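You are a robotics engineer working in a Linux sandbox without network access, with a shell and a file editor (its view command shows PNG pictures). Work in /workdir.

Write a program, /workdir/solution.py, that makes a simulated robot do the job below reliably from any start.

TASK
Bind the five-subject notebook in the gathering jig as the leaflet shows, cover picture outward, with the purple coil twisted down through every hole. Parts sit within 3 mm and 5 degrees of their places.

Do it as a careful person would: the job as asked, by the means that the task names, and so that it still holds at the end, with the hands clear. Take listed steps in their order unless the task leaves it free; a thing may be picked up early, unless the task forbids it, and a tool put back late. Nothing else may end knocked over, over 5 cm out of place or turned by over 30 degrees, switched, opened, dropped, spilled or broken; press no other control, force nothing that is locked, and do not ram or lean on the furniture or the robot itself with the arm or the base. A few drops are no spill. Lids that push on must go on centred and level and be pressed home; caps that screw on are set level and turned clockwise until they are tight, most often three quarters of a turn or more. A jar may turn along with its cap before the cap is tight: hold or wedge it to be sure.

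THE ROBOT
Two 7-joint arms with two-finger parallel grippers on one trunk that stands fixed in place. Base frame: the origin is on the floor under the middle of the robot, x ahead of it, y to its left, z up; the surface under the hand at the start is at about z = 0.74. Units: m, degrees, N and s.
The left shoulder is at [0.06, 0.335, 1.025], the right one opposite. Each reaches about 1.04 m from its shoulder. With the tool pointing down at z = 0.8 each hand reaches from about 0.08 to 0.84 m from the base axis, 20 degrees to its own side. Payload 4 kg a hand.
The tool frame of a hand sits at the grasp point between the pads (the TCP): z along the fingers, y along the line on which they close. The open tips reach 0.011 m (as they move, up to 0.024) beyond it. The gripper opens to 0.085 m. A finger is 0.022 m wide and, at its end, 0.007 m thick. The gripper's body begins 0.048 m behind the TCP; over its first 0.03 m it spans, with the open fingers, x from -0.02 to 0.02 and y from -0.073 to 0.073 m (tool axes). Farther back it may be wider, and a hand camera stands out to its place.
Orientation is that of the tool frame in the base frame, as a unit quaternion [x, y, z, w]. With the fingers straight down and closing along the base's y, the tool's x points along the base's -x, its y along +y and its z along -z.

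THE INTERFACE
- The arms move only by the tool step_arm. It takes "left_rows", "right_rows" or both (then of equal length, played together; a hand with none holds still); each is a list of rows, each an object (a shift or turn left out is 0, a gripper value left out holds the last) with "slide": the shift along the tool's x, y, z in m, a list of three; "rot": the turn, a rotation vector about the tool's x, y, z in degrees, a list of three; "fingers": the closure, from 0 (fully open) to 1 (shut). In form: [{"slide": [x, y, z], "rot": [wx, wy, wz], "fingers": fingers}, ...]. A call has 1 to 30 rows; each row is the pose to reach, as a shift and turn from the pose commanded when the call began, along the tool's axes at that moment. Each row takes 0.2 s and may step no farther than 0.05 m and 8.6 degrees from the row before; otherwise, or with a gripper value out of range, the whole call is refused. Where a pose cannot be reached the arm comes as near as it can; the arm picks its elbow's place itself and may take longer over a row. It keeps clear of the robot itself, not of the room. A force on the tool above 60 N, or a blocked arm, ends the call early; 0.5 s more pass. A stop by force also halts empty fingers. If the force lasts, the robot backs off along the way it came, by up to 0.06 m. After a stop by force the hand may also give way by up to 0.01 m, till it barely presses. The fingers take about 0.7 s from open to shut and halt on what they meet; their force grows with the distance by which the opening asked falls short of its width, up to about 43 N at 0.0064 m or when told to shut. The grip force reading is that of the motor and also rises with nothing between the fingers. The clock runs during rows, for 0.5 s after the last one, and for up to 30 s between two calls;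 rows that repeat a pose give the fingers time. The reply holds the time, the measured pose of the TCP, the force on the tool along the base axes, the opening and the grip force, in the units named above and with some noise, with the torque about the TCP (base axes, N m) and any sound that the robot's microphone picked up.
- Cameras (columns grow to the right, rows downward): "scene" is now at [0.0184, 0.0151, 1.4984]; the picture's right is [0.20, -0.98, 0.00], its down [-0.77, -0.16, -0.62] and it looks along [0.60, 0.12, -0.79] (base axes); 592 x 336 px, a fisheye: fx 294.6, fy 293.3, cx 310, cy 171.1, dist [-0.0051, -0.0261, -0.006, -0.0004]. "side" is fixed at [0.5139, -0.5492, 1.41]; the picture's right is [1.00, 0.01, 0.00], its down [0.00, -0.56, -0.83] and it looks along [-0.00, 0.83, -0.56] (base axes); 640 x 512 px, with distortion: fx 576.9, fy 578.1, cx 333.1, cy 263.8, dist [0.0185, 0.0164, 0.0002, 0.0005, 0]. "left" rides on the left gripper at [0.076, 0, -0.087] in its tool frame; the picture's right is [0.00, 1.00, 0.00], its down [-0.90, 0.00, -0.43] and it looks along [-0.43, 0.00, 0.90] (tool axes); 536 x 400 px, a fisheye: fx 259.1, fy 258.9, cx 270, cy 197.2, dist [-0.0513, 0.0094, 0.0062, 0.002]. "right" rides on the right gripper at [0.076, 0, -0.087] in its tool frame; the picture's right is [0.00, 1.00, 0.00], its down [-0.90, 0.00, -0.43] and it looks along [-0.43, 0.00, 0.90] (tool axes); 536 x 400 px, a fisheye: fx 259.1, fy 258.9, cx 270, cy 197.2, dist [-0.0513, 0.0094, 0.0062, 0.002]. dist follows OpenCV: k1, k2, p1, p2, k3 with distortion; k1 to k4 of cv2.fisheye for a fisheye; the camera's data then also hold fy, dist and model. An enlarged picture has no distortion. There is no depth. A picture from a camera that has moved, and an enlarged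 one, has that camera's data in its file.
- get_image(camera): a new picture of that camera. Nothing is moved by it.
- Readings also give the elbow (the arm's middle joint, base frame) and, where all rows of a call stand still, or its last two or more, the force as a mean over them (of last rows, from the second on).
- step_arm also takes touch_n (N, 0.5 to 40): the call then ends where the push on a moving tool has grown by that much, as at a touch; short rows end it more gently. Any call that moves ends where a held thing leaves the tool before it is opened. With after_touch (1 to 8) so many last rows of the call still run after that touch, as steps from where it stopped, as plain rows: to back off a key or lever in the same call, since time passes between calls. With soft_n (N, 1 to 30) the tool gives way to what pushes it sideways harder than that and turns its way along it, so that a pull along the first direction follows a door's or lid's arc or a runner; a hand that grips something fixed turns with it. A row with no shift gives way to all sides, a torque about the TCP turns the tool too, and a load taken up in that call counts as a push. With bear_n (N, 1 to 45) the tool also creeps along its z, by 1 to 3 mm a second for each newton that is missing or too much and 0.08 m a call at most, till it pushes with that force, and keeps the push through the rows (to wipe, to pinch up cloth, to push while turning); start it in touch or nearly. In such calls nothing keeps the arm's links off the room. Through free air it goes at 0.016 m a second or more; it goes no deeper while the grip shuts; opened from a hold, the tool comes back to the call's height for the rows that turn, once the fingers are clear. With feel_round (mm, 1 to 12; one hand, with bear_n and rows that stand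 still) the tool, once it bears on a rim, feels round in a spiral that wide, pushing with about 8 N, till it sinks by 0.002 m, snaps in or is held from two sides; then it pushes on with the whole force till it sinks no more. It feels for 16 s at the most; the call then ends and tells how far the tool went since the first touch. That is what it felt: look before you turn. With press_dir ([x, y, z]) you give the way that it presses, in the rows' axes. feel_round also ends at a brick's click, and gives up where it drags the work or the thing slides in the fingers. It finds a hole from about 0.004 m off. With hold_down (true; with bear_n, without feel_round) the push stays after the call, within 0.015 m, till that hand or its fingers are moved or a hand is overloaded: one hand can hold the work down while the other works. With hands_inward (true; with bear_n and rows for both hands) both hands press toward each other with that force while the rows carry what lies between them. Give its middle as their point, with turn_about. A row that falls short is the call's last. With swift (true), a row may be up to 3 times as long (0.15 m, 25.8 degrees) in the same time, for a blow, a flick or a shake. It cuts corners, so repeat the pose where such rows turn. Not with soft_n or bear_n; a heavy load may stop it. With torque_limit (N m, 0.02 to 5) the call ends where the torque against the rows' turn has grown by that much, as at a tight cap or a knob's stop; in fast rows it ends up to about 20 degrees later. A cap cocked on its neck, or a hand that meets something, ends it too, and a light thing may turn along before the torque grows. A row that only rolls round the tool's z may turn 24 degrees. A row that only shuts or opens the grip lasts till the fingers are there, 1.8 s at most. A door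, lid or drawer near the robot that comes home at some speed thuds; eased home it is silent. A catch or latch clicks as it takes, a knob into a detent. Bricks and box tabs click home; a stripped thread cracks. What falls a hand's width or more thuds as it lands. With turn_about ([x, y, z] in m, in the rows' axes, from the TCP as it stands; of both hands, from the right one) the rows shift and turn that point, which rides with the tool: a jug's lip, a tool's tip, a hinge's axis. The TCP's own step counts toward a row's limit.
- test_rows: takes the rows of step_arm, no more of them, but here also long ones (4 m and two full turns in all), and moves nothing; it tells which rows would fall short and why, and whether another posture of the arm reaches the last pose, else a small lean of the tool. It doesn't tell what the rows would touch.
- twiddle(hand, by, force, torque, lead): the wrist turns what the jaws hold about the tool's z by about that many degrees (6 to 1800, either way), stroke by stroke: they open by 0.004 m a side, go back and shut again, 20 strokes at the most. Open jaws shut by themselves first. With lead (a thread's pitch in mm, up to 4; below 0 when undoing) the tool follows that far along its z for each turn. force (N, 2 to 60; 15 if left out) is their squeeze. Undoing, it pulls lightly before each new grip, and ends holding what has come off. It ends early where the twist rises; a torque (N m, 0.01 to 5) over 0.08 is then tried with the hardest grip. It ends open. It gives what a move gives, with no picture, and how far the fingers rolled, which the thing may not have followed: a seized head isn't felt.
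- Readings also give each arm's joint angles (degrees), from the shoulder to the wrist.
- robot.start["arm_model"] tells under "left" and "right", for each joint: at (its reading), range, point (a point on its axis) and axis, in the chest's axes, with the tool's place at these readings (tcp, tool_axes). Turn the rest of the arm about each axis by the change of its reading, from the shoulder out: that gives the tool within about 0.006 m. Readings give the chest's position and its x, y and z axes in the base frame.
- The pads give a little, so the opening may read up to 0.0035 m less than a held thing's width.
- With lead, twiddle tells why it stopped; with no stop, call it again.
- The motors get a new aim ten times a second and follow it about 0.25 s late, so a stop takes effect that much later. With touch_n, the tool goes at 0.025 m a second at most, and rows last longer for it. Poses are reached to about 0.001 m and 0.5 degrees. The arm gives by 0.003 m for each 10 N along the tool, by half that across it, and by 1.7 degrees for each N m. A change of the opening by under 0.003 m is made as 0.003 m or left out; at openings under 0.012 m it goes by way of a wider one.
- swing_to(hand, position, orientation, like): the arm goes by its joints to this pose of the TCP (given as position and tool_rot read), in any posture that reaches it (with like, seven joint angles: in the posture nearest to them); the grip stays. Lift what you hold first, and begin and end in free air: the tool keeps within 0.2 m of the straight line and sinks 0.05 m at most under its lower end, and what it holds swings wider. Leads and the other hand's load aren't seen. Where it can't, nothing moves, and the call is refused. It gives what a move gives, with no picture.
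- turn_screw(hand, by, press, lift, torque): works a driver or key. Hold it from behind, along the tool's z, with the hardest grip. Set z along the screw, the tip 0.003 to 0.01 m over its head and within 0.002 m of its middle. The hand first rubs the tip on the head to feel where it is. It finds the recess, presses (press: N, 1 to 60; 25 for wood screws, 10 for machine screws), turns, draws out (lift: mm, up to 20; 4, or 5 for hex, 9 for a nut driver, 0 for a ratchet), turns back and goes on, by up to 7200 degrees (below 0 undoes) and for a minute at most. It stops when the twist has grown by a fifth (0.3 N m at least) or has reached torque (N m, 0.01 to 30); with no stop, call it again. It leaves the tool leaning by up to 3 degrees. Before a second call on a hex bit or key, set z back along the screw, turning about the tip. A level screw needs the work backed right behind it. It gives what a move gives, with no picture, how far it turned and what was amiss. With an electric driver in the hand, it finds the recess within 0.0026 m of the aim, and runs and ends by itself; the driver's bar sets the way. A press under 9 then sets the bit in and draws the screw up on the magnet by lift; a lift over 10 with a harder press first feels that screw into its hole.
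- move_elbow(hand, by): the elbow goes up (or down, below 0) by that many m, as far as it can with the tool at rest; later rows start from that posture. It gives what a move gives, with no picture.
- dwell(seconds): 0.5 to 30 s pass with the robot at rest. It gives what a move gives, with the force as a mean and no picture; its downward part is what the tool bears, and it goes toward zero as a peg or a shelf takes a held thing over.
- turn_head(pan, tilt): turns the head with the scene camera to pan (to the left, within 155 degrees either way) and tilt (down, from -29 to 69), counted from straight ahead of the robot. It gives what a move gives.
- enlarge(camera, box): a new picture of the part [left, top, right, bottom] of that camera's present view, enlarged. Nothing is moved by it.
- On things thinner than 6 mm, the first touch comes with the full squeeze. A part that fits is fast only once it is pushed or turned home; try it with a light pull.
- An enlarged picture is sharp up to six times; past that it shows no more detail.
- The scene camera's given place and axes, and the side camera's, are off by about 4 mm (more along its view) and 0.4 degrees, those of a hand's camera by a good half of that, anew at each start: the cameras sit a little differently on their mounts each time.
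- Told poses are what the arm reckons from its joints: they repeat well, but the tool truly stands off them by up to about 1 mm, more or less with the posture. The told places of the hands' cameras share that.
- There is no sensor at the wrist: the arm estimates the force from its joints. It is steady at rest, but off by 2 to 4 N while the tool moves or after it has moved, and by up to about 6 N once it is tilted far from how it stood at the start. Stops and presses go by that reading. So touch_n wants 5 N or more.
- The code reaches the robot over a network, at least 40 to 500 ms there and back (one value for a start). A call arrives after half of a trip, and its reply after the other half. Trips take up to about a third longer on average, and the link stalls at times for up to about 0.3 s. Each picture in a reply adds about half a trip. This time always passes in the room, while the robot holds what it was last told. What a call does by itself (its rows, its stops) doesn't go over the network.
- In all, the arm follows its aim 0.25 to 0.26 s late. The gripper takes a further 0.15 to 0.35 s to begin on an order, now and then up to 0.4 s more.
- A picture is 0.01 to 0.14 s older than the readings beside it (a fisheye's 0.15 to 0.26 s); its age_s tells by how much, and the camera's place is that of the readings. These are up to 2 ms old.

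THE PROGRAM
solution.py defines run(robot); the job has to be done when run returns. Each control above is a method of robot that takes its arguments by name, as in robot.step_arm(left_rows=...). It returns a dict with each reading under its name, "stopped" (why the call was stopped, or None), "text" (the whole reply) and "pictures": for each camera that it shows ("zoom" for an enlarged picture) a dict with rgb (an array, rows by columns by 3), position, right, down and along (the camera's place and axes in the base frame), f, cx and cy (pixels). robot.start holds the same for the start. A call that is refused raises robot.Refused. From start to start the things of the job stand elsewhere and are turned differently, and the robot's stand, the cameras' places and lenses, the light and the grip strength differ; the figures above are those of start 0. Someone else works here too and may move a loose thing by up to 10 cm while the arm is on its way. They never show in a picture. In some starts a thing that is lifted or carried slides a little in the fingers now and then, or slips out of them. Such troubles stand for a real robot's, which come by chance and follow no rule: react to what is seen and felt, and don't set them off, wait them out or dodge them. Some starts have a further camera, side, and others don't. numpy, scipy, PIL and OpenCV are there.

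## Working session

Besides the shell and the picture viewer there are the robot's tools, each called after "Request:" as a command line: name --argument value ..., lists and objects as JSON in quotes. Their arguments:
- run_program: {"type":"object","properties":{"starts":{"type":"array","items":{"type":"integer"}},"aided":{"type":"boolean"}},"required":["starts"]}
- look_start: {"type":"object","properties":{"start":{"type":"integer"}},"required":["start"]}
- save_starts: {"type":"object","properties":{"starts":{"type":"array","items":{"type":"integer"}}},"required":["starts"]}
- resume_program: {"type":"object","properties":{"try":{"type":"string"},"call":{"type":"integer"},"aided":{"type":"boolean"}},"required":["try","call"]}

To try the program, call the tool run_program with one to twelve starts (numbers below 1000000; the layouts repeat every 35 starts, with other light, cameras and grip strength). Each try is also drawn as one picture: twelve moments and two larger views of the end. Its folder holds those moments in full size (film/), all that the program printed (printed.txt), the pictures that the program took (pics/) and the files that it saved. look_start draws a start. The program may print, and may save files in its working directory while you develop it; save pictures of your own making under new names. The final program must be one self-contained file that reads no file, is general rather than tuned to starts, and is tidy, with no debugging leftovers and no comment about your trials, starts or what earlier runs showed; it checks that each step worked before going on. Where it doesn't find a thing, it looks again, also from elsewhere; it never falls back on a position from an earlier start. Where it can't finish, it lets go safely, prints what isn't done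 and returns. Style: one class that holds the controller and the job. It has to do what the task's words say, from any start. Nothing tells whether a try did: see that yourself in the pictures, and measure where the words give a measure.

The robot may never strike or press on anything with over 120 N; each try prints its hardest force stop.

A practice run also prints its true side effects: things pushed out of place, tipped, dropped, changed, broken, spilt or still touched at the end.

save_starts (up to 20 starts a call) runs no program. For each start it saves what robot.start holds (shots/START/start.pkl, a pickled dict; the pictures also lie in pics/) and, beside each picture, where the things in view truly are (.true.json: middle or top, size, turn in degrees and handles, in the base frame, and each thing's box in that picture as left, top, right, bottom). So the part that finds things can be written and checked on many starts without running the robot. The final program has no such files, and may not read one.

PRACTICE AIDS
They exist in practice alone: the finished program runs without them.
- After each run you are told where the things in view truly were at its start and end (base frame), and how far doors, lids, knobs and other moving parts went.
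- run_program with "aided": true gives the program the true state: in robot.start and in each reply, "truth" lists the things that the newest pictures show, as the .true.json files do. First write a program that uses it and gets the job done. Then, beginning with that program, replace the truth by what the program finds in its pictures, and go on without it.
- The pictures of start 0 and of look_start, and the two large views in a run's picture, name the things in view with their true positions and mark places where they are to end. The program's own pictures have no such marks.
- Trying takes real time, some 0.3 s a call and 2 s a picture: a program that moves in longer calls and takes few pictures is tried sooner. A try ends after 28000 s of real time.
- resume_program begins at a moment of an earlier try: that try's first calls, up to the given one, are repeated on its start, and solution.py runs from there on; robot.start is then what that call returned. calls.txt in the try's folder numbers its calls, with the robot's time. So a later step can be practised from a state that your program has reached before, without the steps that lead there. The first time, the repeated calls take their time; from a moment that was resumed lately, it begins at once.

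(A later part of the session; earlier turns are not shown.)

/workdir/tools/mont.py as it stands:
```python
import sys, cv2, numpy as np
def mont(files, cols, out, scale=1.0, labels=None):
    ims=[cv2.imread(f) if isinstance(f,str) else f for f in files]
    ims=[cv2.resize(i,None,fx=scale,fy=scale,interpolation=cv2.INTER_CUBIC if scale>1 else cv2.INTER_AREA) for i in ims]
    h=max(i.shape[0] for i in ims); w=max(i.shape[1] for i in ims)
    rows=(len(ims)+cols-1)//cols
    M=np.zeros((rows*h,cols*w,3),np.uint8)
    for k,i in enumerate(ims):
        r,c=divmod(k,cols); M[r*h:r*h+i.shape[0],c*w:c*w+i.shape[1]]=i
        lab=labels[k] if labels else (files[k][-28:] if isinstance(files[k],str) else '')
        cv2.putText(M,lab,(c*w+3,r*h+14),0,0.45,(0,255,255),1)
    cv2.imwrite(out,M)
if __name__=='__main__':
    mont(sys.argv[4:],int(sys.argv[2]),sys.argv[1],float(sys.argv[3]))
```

View /workdir/v/a.png

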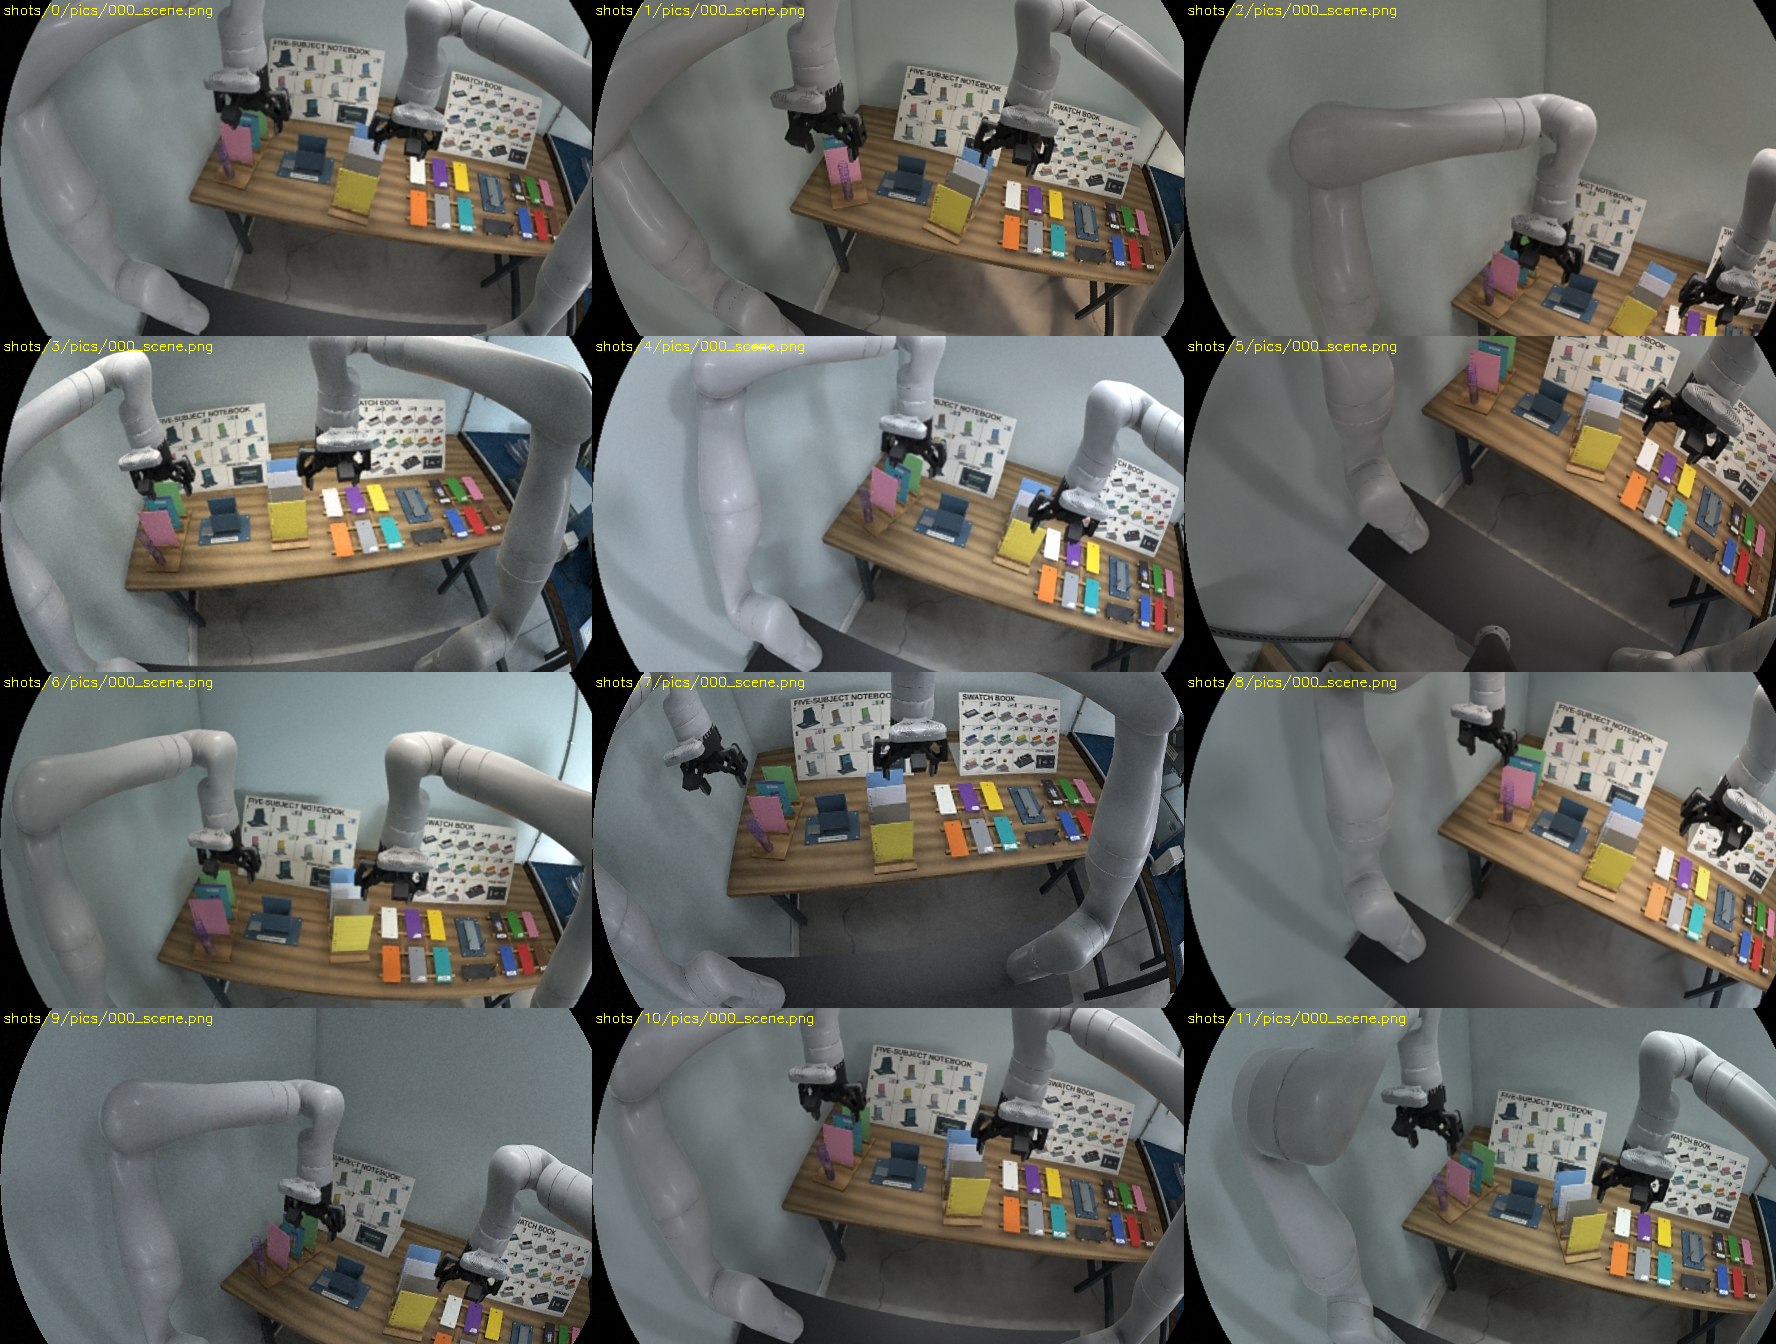

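```bash
cd /workdir; cat > solution.py <<'E'
import numpy as np
def run(robot):
    r = robot.turn_head(pan=14, tilt=40)
    print(r['text'])
    r = robot.swing_to(hand='left', position=[0.35,0.5,1.12], orientation=[0,1,0,0])
    r = robot.swing_to(hand='right', position=[0.35,-0.35,1.12], orientation=[0,1,0,0])
    r = robot.get_image(camera='scene')
    print(r['text'])
    r = robot.enlarge(camera='scene', box=[270,85,410,195])
    print(r['text'])
    print({k:{kk:(vv if kk!='rgb' else vv.shape) for kk,vv in v.items()} for k,v in r['pictures'].items()})
    r = robot.enlarge(camera='scene', box=[220,170,420,290])
    r = robot.enlarge(camera='side', box=[320,270,460,420])
    r = robot.enlarge(camera='side', box=[300,190,470,320])
    print(r.get('truth'))
E
```

```text
(no output)
```

Request:
run_program --starts '[0]' --aided true

```text
start 0: the program ran to its end; ended at 24 s after 8 calls; force stops 1, the hardest at 60 N; side effects: none; picture: runs/002_start0/film.png
truly, at the start (base frame, m): back board middle [0.539, -0.028, 0.829], turned -98.0 degrees; punched section middle [0.708, 0.351, 0.829], turned -95.0 degrees; punched section middle [0.662, -0.044, 0.829], turned -98.0 degrees; punched section middle [0.585, 0.362, 0.829], turned -95.0 degrees; punched section middle [0.477, -0.02, 0.829], turned -98.0 degrees; punched section middle [0.6, -0.036, 0.829], turned -98.0 degrees; front cover middle [0.647, 0.356, 0.829], turned -95.0 degrees; short binding coil middle [0.509, 0.369, 0.837], turned -95.0 degrees; collating rack middle [0.56, -0.031, 0.77], turned -98.0 degrees; sample board middle [0.513, -0.228, 0.755], turned -90.0 degrees; sample board middle [0.513, -0.31, 0.755], turned -90.0 degrees; sample board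 middle [0.669, -0.228, 0.755], turned -91.0 degrees; drying rack middle [0.591, -0.31, 0.747], turned -90.0 degrees; sample board middle [0.513, -0.392, 0.755], turned -91.0 degrees; sample board middle [0.669, -0.31, 0.755], turned -89.0 degrees; collating rack middle [0.606, 0.36, 0.78], turned -95.0 degrees
truly, at the end (base frame, m): back board middle [0.539, -0.028, 0.829], turned -98.0 degrees; punched section middle [0.708, 0.351, 0.829], turned -95.0 degrees; punched section middle [0.662, -0.044, 0.829], turned -98.0 degrees; punched section middle [0.585, 0.362, 0.829], turned -95.0 degrees; punched section middle [0.477, -0.02, 0.829], turned -98.0 degrees; punched section middle [0.6, -0.036, 0.829], turned -98.0 degrees; front cover middle [0.647, 0.356, 0.829], turned -95.0 degrees; short binding coil middle [0.509, 0.369, 0.837], turned -95.0 degrees; sample board middle [0.513, -0.31, 0.755], turned -90.0 degrees; sample board middle [0.513, -0.392, 0.755], turned -91.0 degrees; sample board middle [0.513, -0.228, 0.755], turned -90.0 degrees; back cover middle [0.483, -0.52, 0.774], turned 180.0 degrees; collating rack middle [0.606, 0.36, 0.78], turned -95.0 degrees; cover rest middle [0.483, -0.52, 0.747], turned -90.0 degrees; drying rack middle [0.591, -0.31, 0.747], turned -90.0 degrees
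s; it has an f, cx and cy of its own
{'zoom': {'position': array([0.0275, 0.0205, 1.5154]), 'right': array([ 2.406e-01, -9.706e-01, -1.000e-04]), 'down': array([-0.6228, -0.1543, -0.767 ]), 'along': array([ 0.7444,  0.1846, -0.6417]), 'f': 1169.8, 'cx': 164.7, 'cy': 430.7, 'age_s': 0.229, 'rgb': (592, 592, 3)}}
[{'name': 'back board', 'centre': [0.539, -0.028, 0.829], 'size': [0.105, 0.148, 0.002], 'yaw': -98.0, 'tilt': 80, 'foot_top_z': [0.756, 0.902]}, {'name': 'punched section', 'centre': [0.708, 0.351, 0.829], 'size': [0.105, 0.148, 0.002], 'yaw': -95.0, 'tilt': 80, 'foot_top_z': [0.756, 0.902]}, {'name': 'punched section', 'centre': [0.662, -0.044, 0.829], 'size': [0.105, 0.148, 0.002], 'yaw': -98.0, 'tilt': 80, 'foot_top_z': [0.756, 0.902]}, {'name': 'punched section', 'centre': [0.585, 0.362, 0.829], 'size': [0.105, 0.148, 0.002], 'yaw': -95.0, 'tilt': 80, 'foot_top_z': [0.756, 0.902]}, {'name': 'punched section', 'centre': [0.477, -0.02, 0.829], 'size': [0.105, 0.148, 0.002], 'yaw': -98.0, 'tilt': 80, 'foot_top_z': [0.756, 0.902]}, {'name': 'punched section', 'centre': [0.6, -0.036, 0.829], 'size': [0.105, 0.148, 0.002], 'yaw': -98.0, 'tilt': 80, 'foot_top_z': [0.756, 0.902]}, {'name': 'front cover', 'centre': [0.647, 0.356, 0.829], 'size': [0.105, 0.148, 0.002], 'yaw': -95.0, 'tilt': 80, 'foot_top_z': [0.756, 0.902]}, {'name': 'short binding coil', 'centre': [0.509, 0.369, 0.837], 'size': [0.03, 0.171, 0.03], 'yaw': -95.0, 'tilt': 92, 'foot_top_z': [0.751, 0.923]}, {'name': 'sample board', 'centre': [0.513, -0.31, 0.755], 'size': [0.052, 0.125, 0.002], 'yaw': -90.0, 'tilt': 0, 'foot_top_z': [0.754, 0.756]}, {'name': 'sample board', 'centre': [0.513, -0.392, 0.755], 'size': [0.052, 0.125, 0.002], 'yaw': -91.0, 'tilt': 0, 'foot_top_z': [0.754, 0.756]}, {'name': 'sample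 board', 'centre': [0.513, -0.228, 0.755], 'size': [0.052, 0.125, 0.002], 'yaw': -90.0, 'tilt': 0, 'foot_top_z': [0.754, 0.756]}, {'name': 'back cover', 'centre': [0.483, -0.52, 0.774], 'size': [0.052, 0.125, 0.039], 'yaw': 180.0, 'tilt': 0, 'foot_top_z': [0.754, 0.793]}, {'name': 'collating rack', 'centre': [0.606, 0.36, 0.78], 'size': [0.12, 0.25, 0.08], 'yaw': -95.0, 'tilt': 0, 'foot_top_z': [0.74, 0.82]}, {'name': 'cover rest', 'centre': [0.483, -0.52, 0.747], 'size': [0.09, 0.06, 0.014], 'yaw': -90.0, 'tilt': 0, 'foot_top_z': [0.74, 0.754]}, {'name': 'drying rack', 'centre': [0.591, -0.31, 0.747], 'size': [0.24, 0.25, 0.014], 'yaw': -90.0, 'tilt': 0, 'foot_top_z': [0.74, 0.754]}]
```

```bash
cd /workdir/runs/002_start0; ls -R; cat calls.txt; head -60 printed.txt | cut -c1-300
```

```text
.:
calls.txt
film
film.png
pics
printed.txt
solution.py

./film:
00_0s.png
01_0s.png
02_15s.png
03_15s.png
04_15s.png
05_15s.png
06_20s.png
07_20s.png
08_20s.png
09_20s.png
10_24s.png
11_24s.png

./pics:
000_left.json
000_left.png
000_right.json
000_right.png
000_scene.json
000_scene.png
000_side.json
000_side.png
005_scene.json
005_scene.png
006_zoom.json
006_zoom.png
007_zoom.json
007_zoom.png
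008_zoom.json
008_zoom.png
009_zoom.json
009_zoom.png
1 1.4 s turn_head
2 14.8 s swing_to
3 19.8 s swing_to
4 20.3 s get_image
5 21.0 s enlarge
6 21.7 s enlarge
7 22.4 s enlarge
8 23.1 s enlarge
time_s: 1.4
left_position: [0.4128, 0.2031, 1.0979]
left_tool_rot: [0.0, 1.0, 0.0, 0.0]
left_contact_force: [0.0, 0.0, 0.0]
left_ft_torque: [0.0, 0.0, 0.0]
left_gripper_width: 0.0852
left_gripper_force: 0.0
left_joint angles: [-4.4, 10.4, -29.3, 86.8, 5.1, 84.1, 154.9]
left_elbow: [0.1321, 0.3421, 1.439]
right_position: [0.4502, -0.0919, 1.0468]
right_tool_rot: [0.0, 1.0, 0.0, 0.0]
right_contact_force: [-0.1, 0.2, -0.1]
right_ft_torque: [-0.02, -0.02, 0.0]
right_gripper_width: 0.0852
right_gripper_force: 0.2
right_joint angles: [16.2, 22.5, -22.7, 80.0, 8.6, 79.2, 141.1]
right_elbow: [0.2139, -0.2908, 1.414]
chest position: [0.0001, -0.0001, 1.0248]
chest axes: [[1.0, 0.0, 0.0], [0.0, 1.0, 0.0], [0.0, 0.0, 1.0]]
head pan, tilt: [13.9, 39.9]
taken
3.97 times; it has an f, cx and cy of its own
{'zoom': {'position': array([0.0275, 0.0205, 1.5154]), 'right': array([ 2.406e-01, -9.706e-01, -1.000e-04]), 'down': array([-0.6228, -0.1543, -0.767 ]), 'along': array([ 0.7444,  0.1846, -0.6417]), 'f': 1169.8, 'cx': 164.7, 'cy': 430.7, 'age_s': 0.229, 'rgb': (592, 592, 3)}}
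[{'name': 'back board', 'centre': [0.539, -0.028, 0.829], 'size': [0.105, 0.148, 0.002], 'yaw': -98.0, 'tilt': 80, 'foot_top_z': [0.756, 0.902]}, {'name': 'punched section', 'centre': [0.708, 0.351, 0.829], 'size': [0.105, 0.148, 0.002], 'yaw': -95.0, 'tilt': 80, 'foot_top_z': [0.756, 0.902]}, {'nam
```

View /workdir/runs/002_start0/film.png

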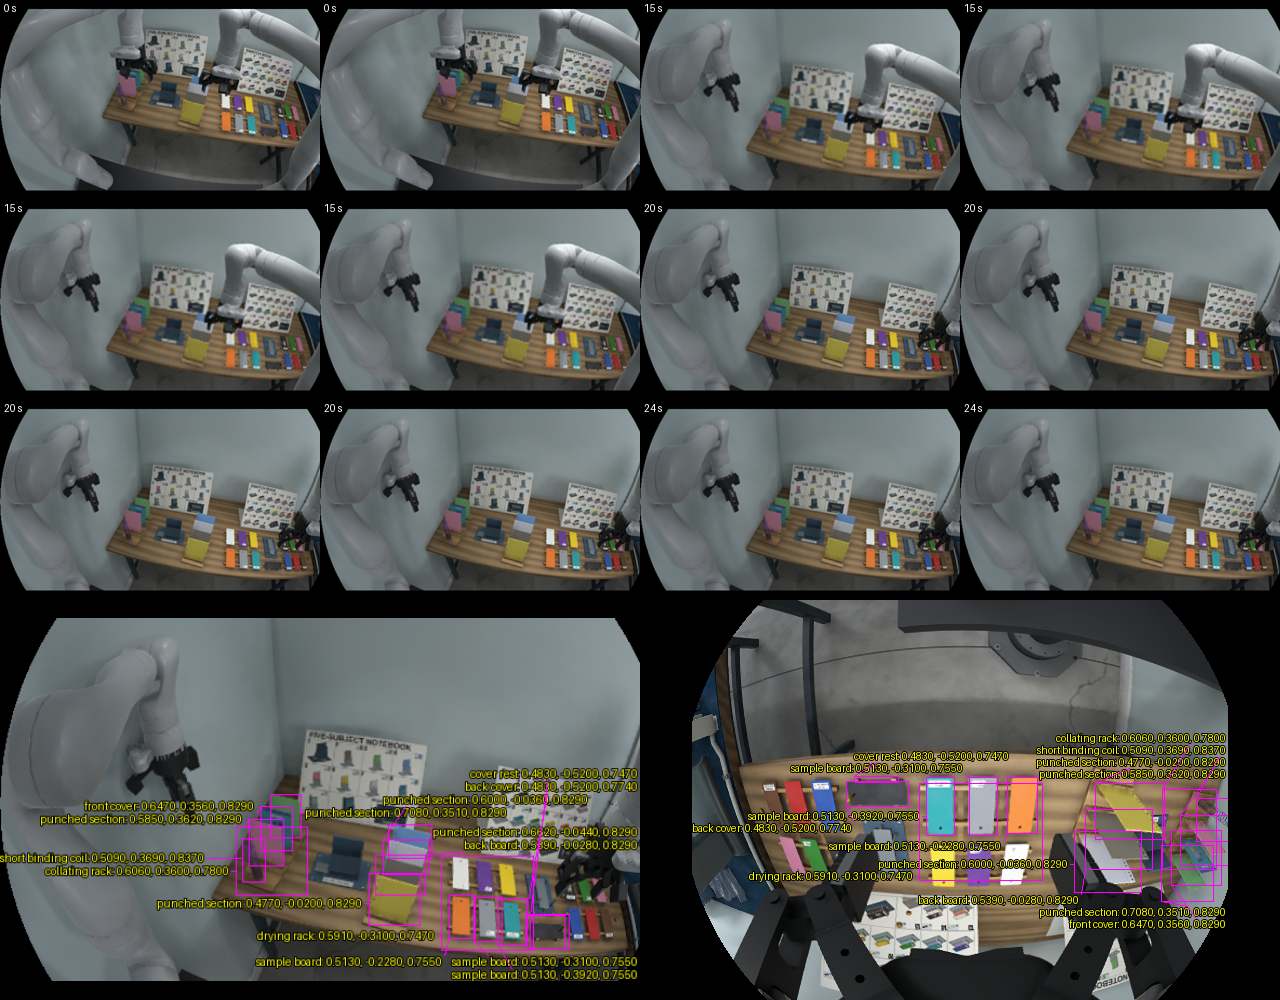

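View /workdir/runs/002_start0/pics/006_zoom.png

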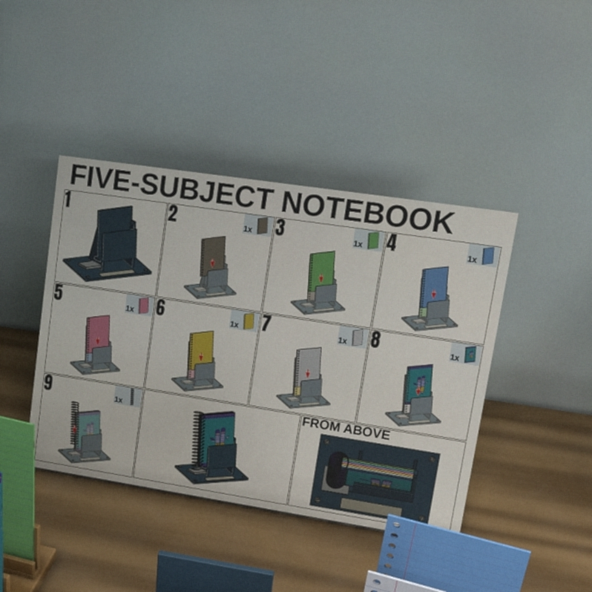

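View /workdir/runs/002_start0/pics/007_zoom.png

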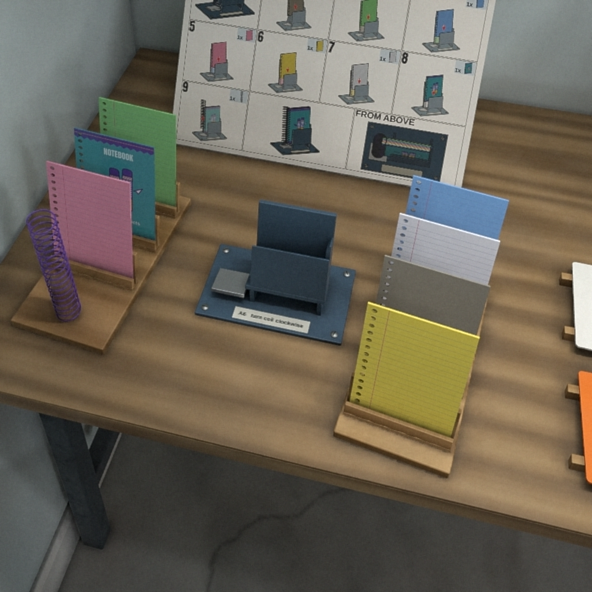

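View /workdir/runs/002_start0/pics/008_zoom.png

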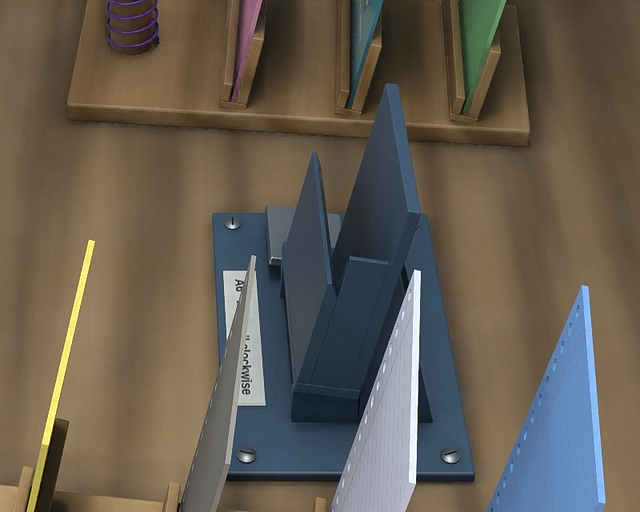

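View /workdir/runs/002_start0/pics/009_zoom.png

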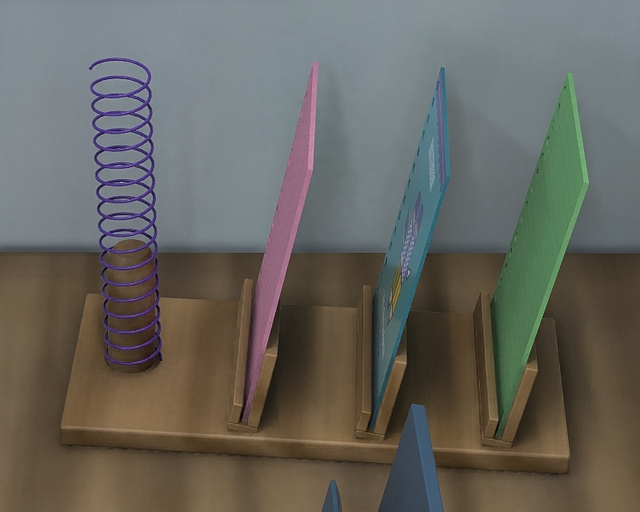

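```bash
cd /workdir; cat > tools/xlib.py <<'E'
import numpy as np, pickle
from scipy.spatial.transform import Rotation as Rot
def unit(v):
    v=np.asarray(v,float); return v/np.linalg.norm(v)
CAM=np.array([0.076,0,-0.087]); ALONG=unit([-0.431,0,0.902])
class X:
    def __init__(s,robot):
        s.r=robot; s.last=robot.start; s.cmd={}
        for h in('left','right'): s.sync(h)
    def meas(s,h):
        return np.array(s.last[h+'_position']),Rot.from_quat(s.last[h+'_tool_rot']).as_matrix()
    def sync(s,h): s.cmd[h]=s.meas(h)
    def rows(s,h,poses,fingers=None):
        p0,R0=s.cmd[h]; out=[]
        for p,R in poses:
            d={'slide':(R0.T@(p-p0)).tolist(),'rot':np.degrees(Rot.from_matrix(R0.T@R).as_rotvec()).tolist()}
            if fingers is not None: d['fingers']=fingers
            out.append(d)
        return out
    def play(s,h,poses,fingers=None,**kw):
        for i in range(0,len(poses),18):
            ch=poses[i:i+18]
            s.last=s.r.step_arm(**{h+'_rows':s.rows(h,ch,fingers)},**kw)
            s.cmd[h]=ch[-1]
            p,R=s.meas(h); e=np.linalg.norm(p-ch[-1][0]); a=np.degrees(Rot.from_matrix(R.T@ch[-1][1]).magnitude())
            if s.last['stopped'] or e>0.003 or a>1.5:
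                print('!!',h,s.last['stopped'],round(e,4),round(a,1),s.last['text'][:200].replace('\n',' | ')); s.sync(h); return False
        return True
    def line(s,h,p,R=None,step=0.04,ang=8,start=None):
        p0,R0=start or s.cmd[h]; p=np.array(p,float); R=R0 if R is None else R
        rv=Rot.from_matrix(R0.T@R).as_rotvec()
        n=max(1,int(np.ceil(max(np.linalg.norm(p-p0)/step,np.degrees(np.linalg.norm(rv))/ang))))
        return [(p0+(p-p0)*k/n,R0@Rot.from_rotvec(rv*k/n).as_matrix()) for k in range(1,n+1)]
    def go(s,h,p,R=None,fingers=None,step=0.04,ang=8,**kw):
        return s.play(h,s.line(h,p,R,step,ang),fingers,**kw)
    def grip(s,h,f,n=1):
        return s.play(h,[s.cmd[h]]*n,f)
    def lookpose(s,eye,target,updown):
        """tool pose with the camera at eye looking at target; picture's down is near updown"""
        a=unit(np.array(target)-eye); r=unit(np.cross(updown,a)); d=np.cross(a,r)
        C=np.stack([r,d,a],1); T=np.stack([[0,1,0],np.cross(ALONG,[0,1,0]),ALONG],1)
        R=C@T.T; return np.array(eye)-R@CAM,R
    def zoom(s,cam,target,size,pic=None):
        pic=pic or s.r.get_image(camera=cam)['pictures'][cam]
        u,v=project(pic,np.array([target]))[0]
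        h=size/2/np.linalg.norm(np.array(target)-pic['position'])*pic['f']
        H,W=pic['rgb'].shape[:2]
        box=[int(max(0,u-h)),int(max(0,v-h)),int(min(W,u+h)),int(min(H,v+h))]
        r=s.r.enlarge(camera=cam,box=box); print(cam,box,r['text']); return r['pictures']['zoom']
    def show(s,h,tag=''):
        l=s.last; print(tag,h,l['time_s'],l[h+'_position'],'F',l[h+'_contact_force'],'T',l[h+'_ft_torque'],'w',l[h+'_gripper_width'],l[h+'_gripper_force'],l[h+'_joint angles'],l[h+'_elbow'],l['stopped'])
def project(pic,P):
    Q=(np.asarray(P,float)-pic['position'])@np.stack([pic['right'],pic['down'],pic['along']],1)
    m=pic.get('model')
    if m=='fisheye':
        r=np.hypot(Q[...,0],Q[...,1])+1e-12; t=np.arctan2(r,Q[...,2]); k=pic['dist']; t2=t*t
        g=t*(1+t2*(k[0]+t2*(k[1]+t2*(k[2]+t2*k[3]))))/r
        x,y=Q[...,0]*g,Q[...,1]*g
    else:
        x,y=Q[...,0]/Q[...,2],Q[...,1]/Q[...,2]
        if m=='radial':
            k=pic['dist']; r2=x*x+y*y; g=1+k[0]*r2+k[1]*r2*r2; x,y=x*g,y*g
    return np.stack([pic['f']*x+pic['cx'],pic.get('fy',pic['f'])*y+pic['cy']],-1)
E
cat > tools/geo.py <<'E'
import json, numpy as np, cv2, sys
sys.path.insert(0,'/workdir/tools')
from xlib import *
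def load(f):
    f=f.replace('.png','').replace('.json','')
    p=json.load(open(f+'.json'))
    for k in('position','right','down','along','dist'):
        if k in p: p[k]=np.array(p[k])
    p['rgb']=cv2.imread(f+'.png')[:,:,::-1].copy(); return p
def ray(pic,uv):
    x=(uv[0]-pic['cx'])/pic['f']; y=(uv[1]-pic['cy'])/pic.get('fy',pic['f'])
    if pic.get('model')=='fisheye':
        td=np.hypot(x,y); t=td; k=pic['dist']
        for _ in range(20): t2=t*t; t=td/(1+t2*(k[0]+t2*(k[1]+t2*(k[2]+t2*k[3]))))
        v=np.array([x/td*np.sin(t),y/td*np.sin(t),np.cos(t)])
    else: v=np.array([x,y,1])
    return unit(np.stack([pic['right'],pic['down'],pic['along']],1)@v)
def tri(obs):
    A=np.zeros((3,3)); b=np.zeros(3)
    for pic,uv in obs:
        d=ray(pic,uv); M=np.eye(3)-np.outer(d,d); A+=M; b+=M@pic['position']
    P=np.linalg.solve(A,b)
    return P,[round(float(np.linalg.norm(np.cross(P-pic['position'],ray(pic,uv))))*1000,1) for pic,uv in obs]
def onz(pic,uv,z):
    d=ray(pic,uv); return pic['position']+d*(z-pic['position'][2])/d[2]
E
cd tools; python3 - <<'E'
from geo import *
np.set_printoptions(precision=4,suppress=True)
a=load('../runs/002_start0/pics/007_zoom'); b=load('../runs/002_start0/pics/008_zoom'); c=load('../runs/002_start0/pics/009_zoom'); l=load('../runs/002_start0/pics/006_zoom')
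for n,ua,ub in [('screw FL',(206,308),(232,222)),('screw FR',(335,335),(246,455)),('screw BR',(347,273),(450,455)),('back top L',(260,204),(387,85)),('back top R',(334,215),(409,211)),('front top L',(253,246),(315,153)),('front top R',(328,260),(331,285))]:
    print(n,*tri([(a,ua),(b,ub)]))
print('table left edge',onz(c,(30,252),.74),onz(c,(600,252),.74), onz(a,(138,50),.74))
print('wall foot',onz(a,(0,588),0.0),onz(a,(70,500),0.0))
print('leaflet',onz(a,(176,147),.74),onz(a,(462,185),.74))
s=load('../shots/0/pics/000_side'); 
print(tri([(s,(619,165)),(l,(59,156))]))
E
```

```text
screw FL [0.5647 0.2237 0.745 ] [0.6, 0.6]
screw FR [0.5653 0.0683 0.7429] [1.1, 1.1]
screw BR [0.657  0.0691 0.7434] [1.8, 1.8]
back top L [0.6294 0.1736 0.87  ] [0.2, 0.2]
back top R [0.6309 0.0882 0.8696] [2.1, 2.1]
front top L [0.5992 0.1741 0.8306] [1.0, 1.0]
front top R [0.6004 0.0873 0.8285] [1.9, 1.9]
table left edge [0.4544 0.4921 0.74  ] [0.7791 0.4939 0.74  ] [1.0554 0.4977 0.74  ]
wall foot [0.4289 0.5966 0.    ] [0.5995 0.5419 0.    ]
leaflet [0.8338 0.3534 0.74  ] [ 0.8546 -0.061   0.74  ]
(array([0.9957, 0.3644, 1.0026]), [1.4, 1.4])
```

```bash
cd /workdir; cat tools/xlib.py > solution.py; cat >> solution.py <<'E'
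def run(robot):
    x=X(robot)
    J=np.array([0.61,0.14,0.80])
    x.go('right',[0.42,-0.25,1.1])
    def view(h,eye,t,dn,zs):
        p,R=x.lookpose(np.array(eye,float),np.array(t,float),np.array(dn,float))
        print('pose',p)
        x.go(h,p,R); x.show(h)
        pic=x.last['pictures'].get(h)
        for tt,size in zs: x.zoom(h,tt,size,pic)
    L=np.array([0.92,0.15,0.87])
    view('left',[0.55,0.15,1.12],[0.8,0.15,0.8],[1,0,0],[(L+[0.035,0.1,0.06],0.22),(L+[0.035,-0.1,0.06],0.22),(L+[-0.035,0.1,-0.06],0.22),(L+[-0.035,-0.1,-0.06],0.22)])
    print(x.last['text']); print(list(x.last['pictures']))
    view('left',[0.50,0.14,1.05],J+[0.03,0,0],[1,0,0],[(J,0.19)])
    view('left',[0.635,0.14,1.08],J+[0.08,0,0],[1,0,0],[(J,0.19)])
    view('left',[0.42,0.20,0.95],J+[0.0,0,0],[1,0,0],[(J,0.19)])
    x.go('left',[0.5,0.2,1.05],np.diag([-1.,1,-1]))
    view('left',[0.60,0.29,1.07],J+[0.0,0,0],[0,-1,0],[(J,0.19)])
    view('left',[0.63,0.29,1.0],J+[0.0,0,0.05],[0,-1,0],[(J,0.19)])
E
```

```text
(no output)
```

Request:
run_program --starts '[0]'

```text
start 0: the program ran to its end; ended at 32 s after 26 calls; force stops 0; side effects: none; picture: runs/003_start0/film.png
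truly, at the start (base frame, m): back board middle [0.539, -0.028, 0.829], turned -98.0 degrees; punched section middle [0.708, 0.351, 0.829], turned -95.0 degrees; punched section middle [0.662, -0.044, 0.829], turned -98.0 degrees; punched section middle [0.585, 0.362, 0.829], turned -95.0 degrees; punched section middle [0.477, -0.02, 0.829], turned -98.0 degrees; punched section middle [0.6, -0.036, 0.829], turned -98.0 degrees; front cover middle [0.647, 0.356, 0.829], turned -95.0 degrees; short binding coil middle [0.509, 0.369, 0.837], turned -95.0 degrees; collating rack middle [0.56, -0.031, 0.77], turned -98.0 degrees; sample board middle [0.513, -0.228, 0.755], turned -90.0 degrees; sample board middle [0.513, -0.31, 0.755], turned -90.0 degrees; sample board middle [0.669, -0.228, 0.755], turned -91.0 degrees; drying rack middle [0.591, -0.31, 0.747], turned -90.0 degrees; sample board middle [0.513, -0.392, 0.755], turned -91.0 degrees; sample board middle [0.669, -0.31, 0.755], turned -89.0 degrees; collating rack middle [0.606, 0.36, 0.78], turned -95.0 degrees
truly, at the end (base frame, m): back board middle [0.539, -0.028, 0.829], turned -98.0 degrees; punched section middle [0.708, 0.351, 0.829], turned -95.0 degrees; punched section middle [0.662, -0.044, 0.829], turned -98.0 degrees; punched section middle [0.585, 0.362, 0.829], turned -95.0 degrees; punched section middle [0.477, -0.02, 0.829], turned -98.0 degrees; punched section middle [0.6, -0.036, 0.829], turned -98.0 degrees; front cover middle [0.647, 0.356, 0.829], turned -95.0 degrees; short binding coil middle [0.509, 0.369, 0.837], turned -95.0 degrees; collating rack middle [0.606, 0.36, 0.78], turned -95.0 degrees; collating rack middle [0.56, -0.031, 0.77], turned -98.0 degrees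; sample board middle [0.513, -0.228, 0.755], turned -90.0 degrees; sample board middle [0.513, -0.31, 0.755], turned -90.0 degrees; sample board middle [0.513, -0.392, 0.755], turned -91.0 degrees; drying rack middle [0.591, -0.31, 0.747], turned -90.0 degrees; leaflet middle [0.925, 0.146, 0.873], turned -91.0 degrees; sample board middle [0.669, -0.228, 0.755], turned -91.0 degrees
, 223] 2.42 times; it has an f, cx and cy of its own
pose [0.52488842 0.18202139 0.90505348]
!! left stopped in row 6 (left hand): the arm was blocked; the commanded pose is now the measured one 0.0169 4.1 time_s: 21.0 | left_position: [0.5315, 0.1672, 0.9096] | left_tool_rot: [-0.027, 0.969, -0.171, 0.176] | left_contact_force: [-1.5, -2.4, 0.4] | left_ft_torque: [0.28, -0.11, 0.1] | left_gripper_width: 0.0852 | l
 left 21.0 [0.5315, 0.1672, 0.9096] F [-1.5, -2.4, 0.4] T [0.28, -0.11, 0.1] w 0.0852 0.1 [-27.1, 32.1, -51.9, 114.6, 34.5, 21.0, 132.5] [0.252, 0.437, 1.3841] stopped in row 6 (left hand): the arm was blocked; the commanded pose is now the measured one
left [183, 101, 383, 301] 2.32 times; it has an f, cx and cy of its own
!! left None 0.0033 0.4 time_s: 24.6 | left_position: [0.5013, 0.2029, 1.0492] | left_tool_rot: [0.001, 1.0, -0.003, 0.002] | left_contact_force: [0.3, -1.2, -0.9] | left_ft_torque: [0.08, 0.17, -0.01] | left_gripper_width: 0.0852 | lef
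pose [0.60304238 0.20883311 0.98785574]
!! left stopped in row 7 (left hand): the arm was blocked (upper arm on something outside); the commanded pose is now the measured one 0.0656 45.8 time_s: 27.1 | left_position: [0.549, 0.2027, 1.0245] | left_tool_rot: [0.377, 0.926, 0.002, 0.018] | left_contact_force: [-0.1, -0.6, -2.0] | left_ft_torque: [0.1, -0.1, -0.1] | left_gripper_width: 0.0852 | left
 left 27.1 [0.549, 0.2027, 1.0245] F [-0.1, -0.6, -2.0] T [0.1, -0.1, -0.1] w 0.0852 0.1 [-20.6, 45.1, -74.9, 74.5, 44.2, 88.8, 176.4] [0.3311, 0.443, 1.326] stopped in row 7 (left hand): the arm was blocked (upper arm on something outside); the commanded pose is now the measured one
left [195, 130, 335, 270] 3.59 times; it has an f, cx and cy of its own
pose [0.62244643 0.18960816 0.94334824]
!! left stopped in row 2 (left hand): the arm was blocked (upper arm on something outside); the commanded pose is now the measured one 0.1124 47.6 time_s: 30.7 | left_position: [0.5491, 0.188, 1.0285] | left_tool_rot: [0.386, 0.922, 0.005, 0.023] | left_contact_force: [-0.1, 0.3, -0.2] | left_ft_torque: [-0.13, -0.04, -0.02] | left_gripper_width: 0.0852 | l
 left 30.7 [0.5491, 0.188, 1.0285] F [-0.1, 0.3, -0.2] T [-0.13, -0.04, -0.02] w 0.0852 0.2 [-18.7, 45.6, -76.1, 73.8, 45.6, 89.7, 175.4] [0.3372, 0.435, 1.3239] stopped in row 2 (left hand): the arm was blocked (upper arm on something outside); the commanded pose is now the measured one
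left [202, 120, 343, 261] 3.56 times; it has an f, cx and cy of its own
```

```bash
cd /workdir/runs/003_start0; ls pics | grep png | tr '\n' ' '; cut -c1-260 printed.txt | head -24; z=$(ls pics/*zoom.png); python3 ../../tools/mont.py ../../v/a.png 2 1.3 $(echo $z | cut -d' ' -f1-4);  python3 ../../tools/mont.py ../../v/b.png 2 1.3 $(echo $z | cut -d' ' -f5-8)
```

```text
000_left.png 000_right.png 000_scene.png 000_side.png 003_left.png 004_zoom.png 006_left.png 007_zoom.png 008_left.png 009_zoom.png 010_left.png 011_zoom.png 014_left.png 015_zoom.png 017_left.png 018_zoom.png 021_left.png 022_zoom.png 026_left.png 028_zoom.png 030_left.png 031_zoom.png pose [0.64297971 0.15       1.0514451 ]
 left 4.3 [0.6425, 0.1496, 1.0515] F [0.1, -1.1, 0.1] T [-0.05, 0.1, -0.02] w 0.0852 0.0 [6.9, 36.0, -25.5, 59.4, 20.8, 76.6, 150.3] [0.3041, 0.3061, 1.3671] None
left [265, 252, 390, 376] 2.79 times; it has an f, cx and cy of its own
left [149, 251, 273, 376] 2.76 times; it has an f, cx and cy of its own
left [264, 176, 386, 298] 3.80 times; it has an f, cx and cy of its own
left [153, 176, 275, 298] 3.79 times; it has an f, cx and cy of its own
time_s: 4.3
left_position: [0.6425, 0.1496, 1.0515]
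left_tool_rot: [-0.001, 0.994, 0.0, 0.108]
left_contact_force: [0.1, -1.1, 0.1]
left_ft_torque: [-0.05, 0.1, -0.02]
left_gripper_width: 0.0852
left_gripper_force: 0.0
left_joint angles: [6.9, 36.0, -25.5, 59.4, 20.8, 76.6, 150.3]
left_elbow: [0.3041, 0.3061, 1.3671]
right_position: [0.4198, -0.25, 1.1005]
right_tool_rot: [0.0, 1.0, 0.0, 0.0]
right_contact_force: [-0.5, 1.0, 0.6]
right_ft_torque: [-0.24, 0.03, 0.06]
right_gripper_width: 0.0852
right_gripper_force: 0.0
right_joint angles: [-3.8, 8.6, -19.2, 87.7, 2.8, 84.2, 164.5]
right_elbow: [0.12, -0.3399, 1.441]
left joints allow a turn about the tool's z of: [30.0, -360.0]
```

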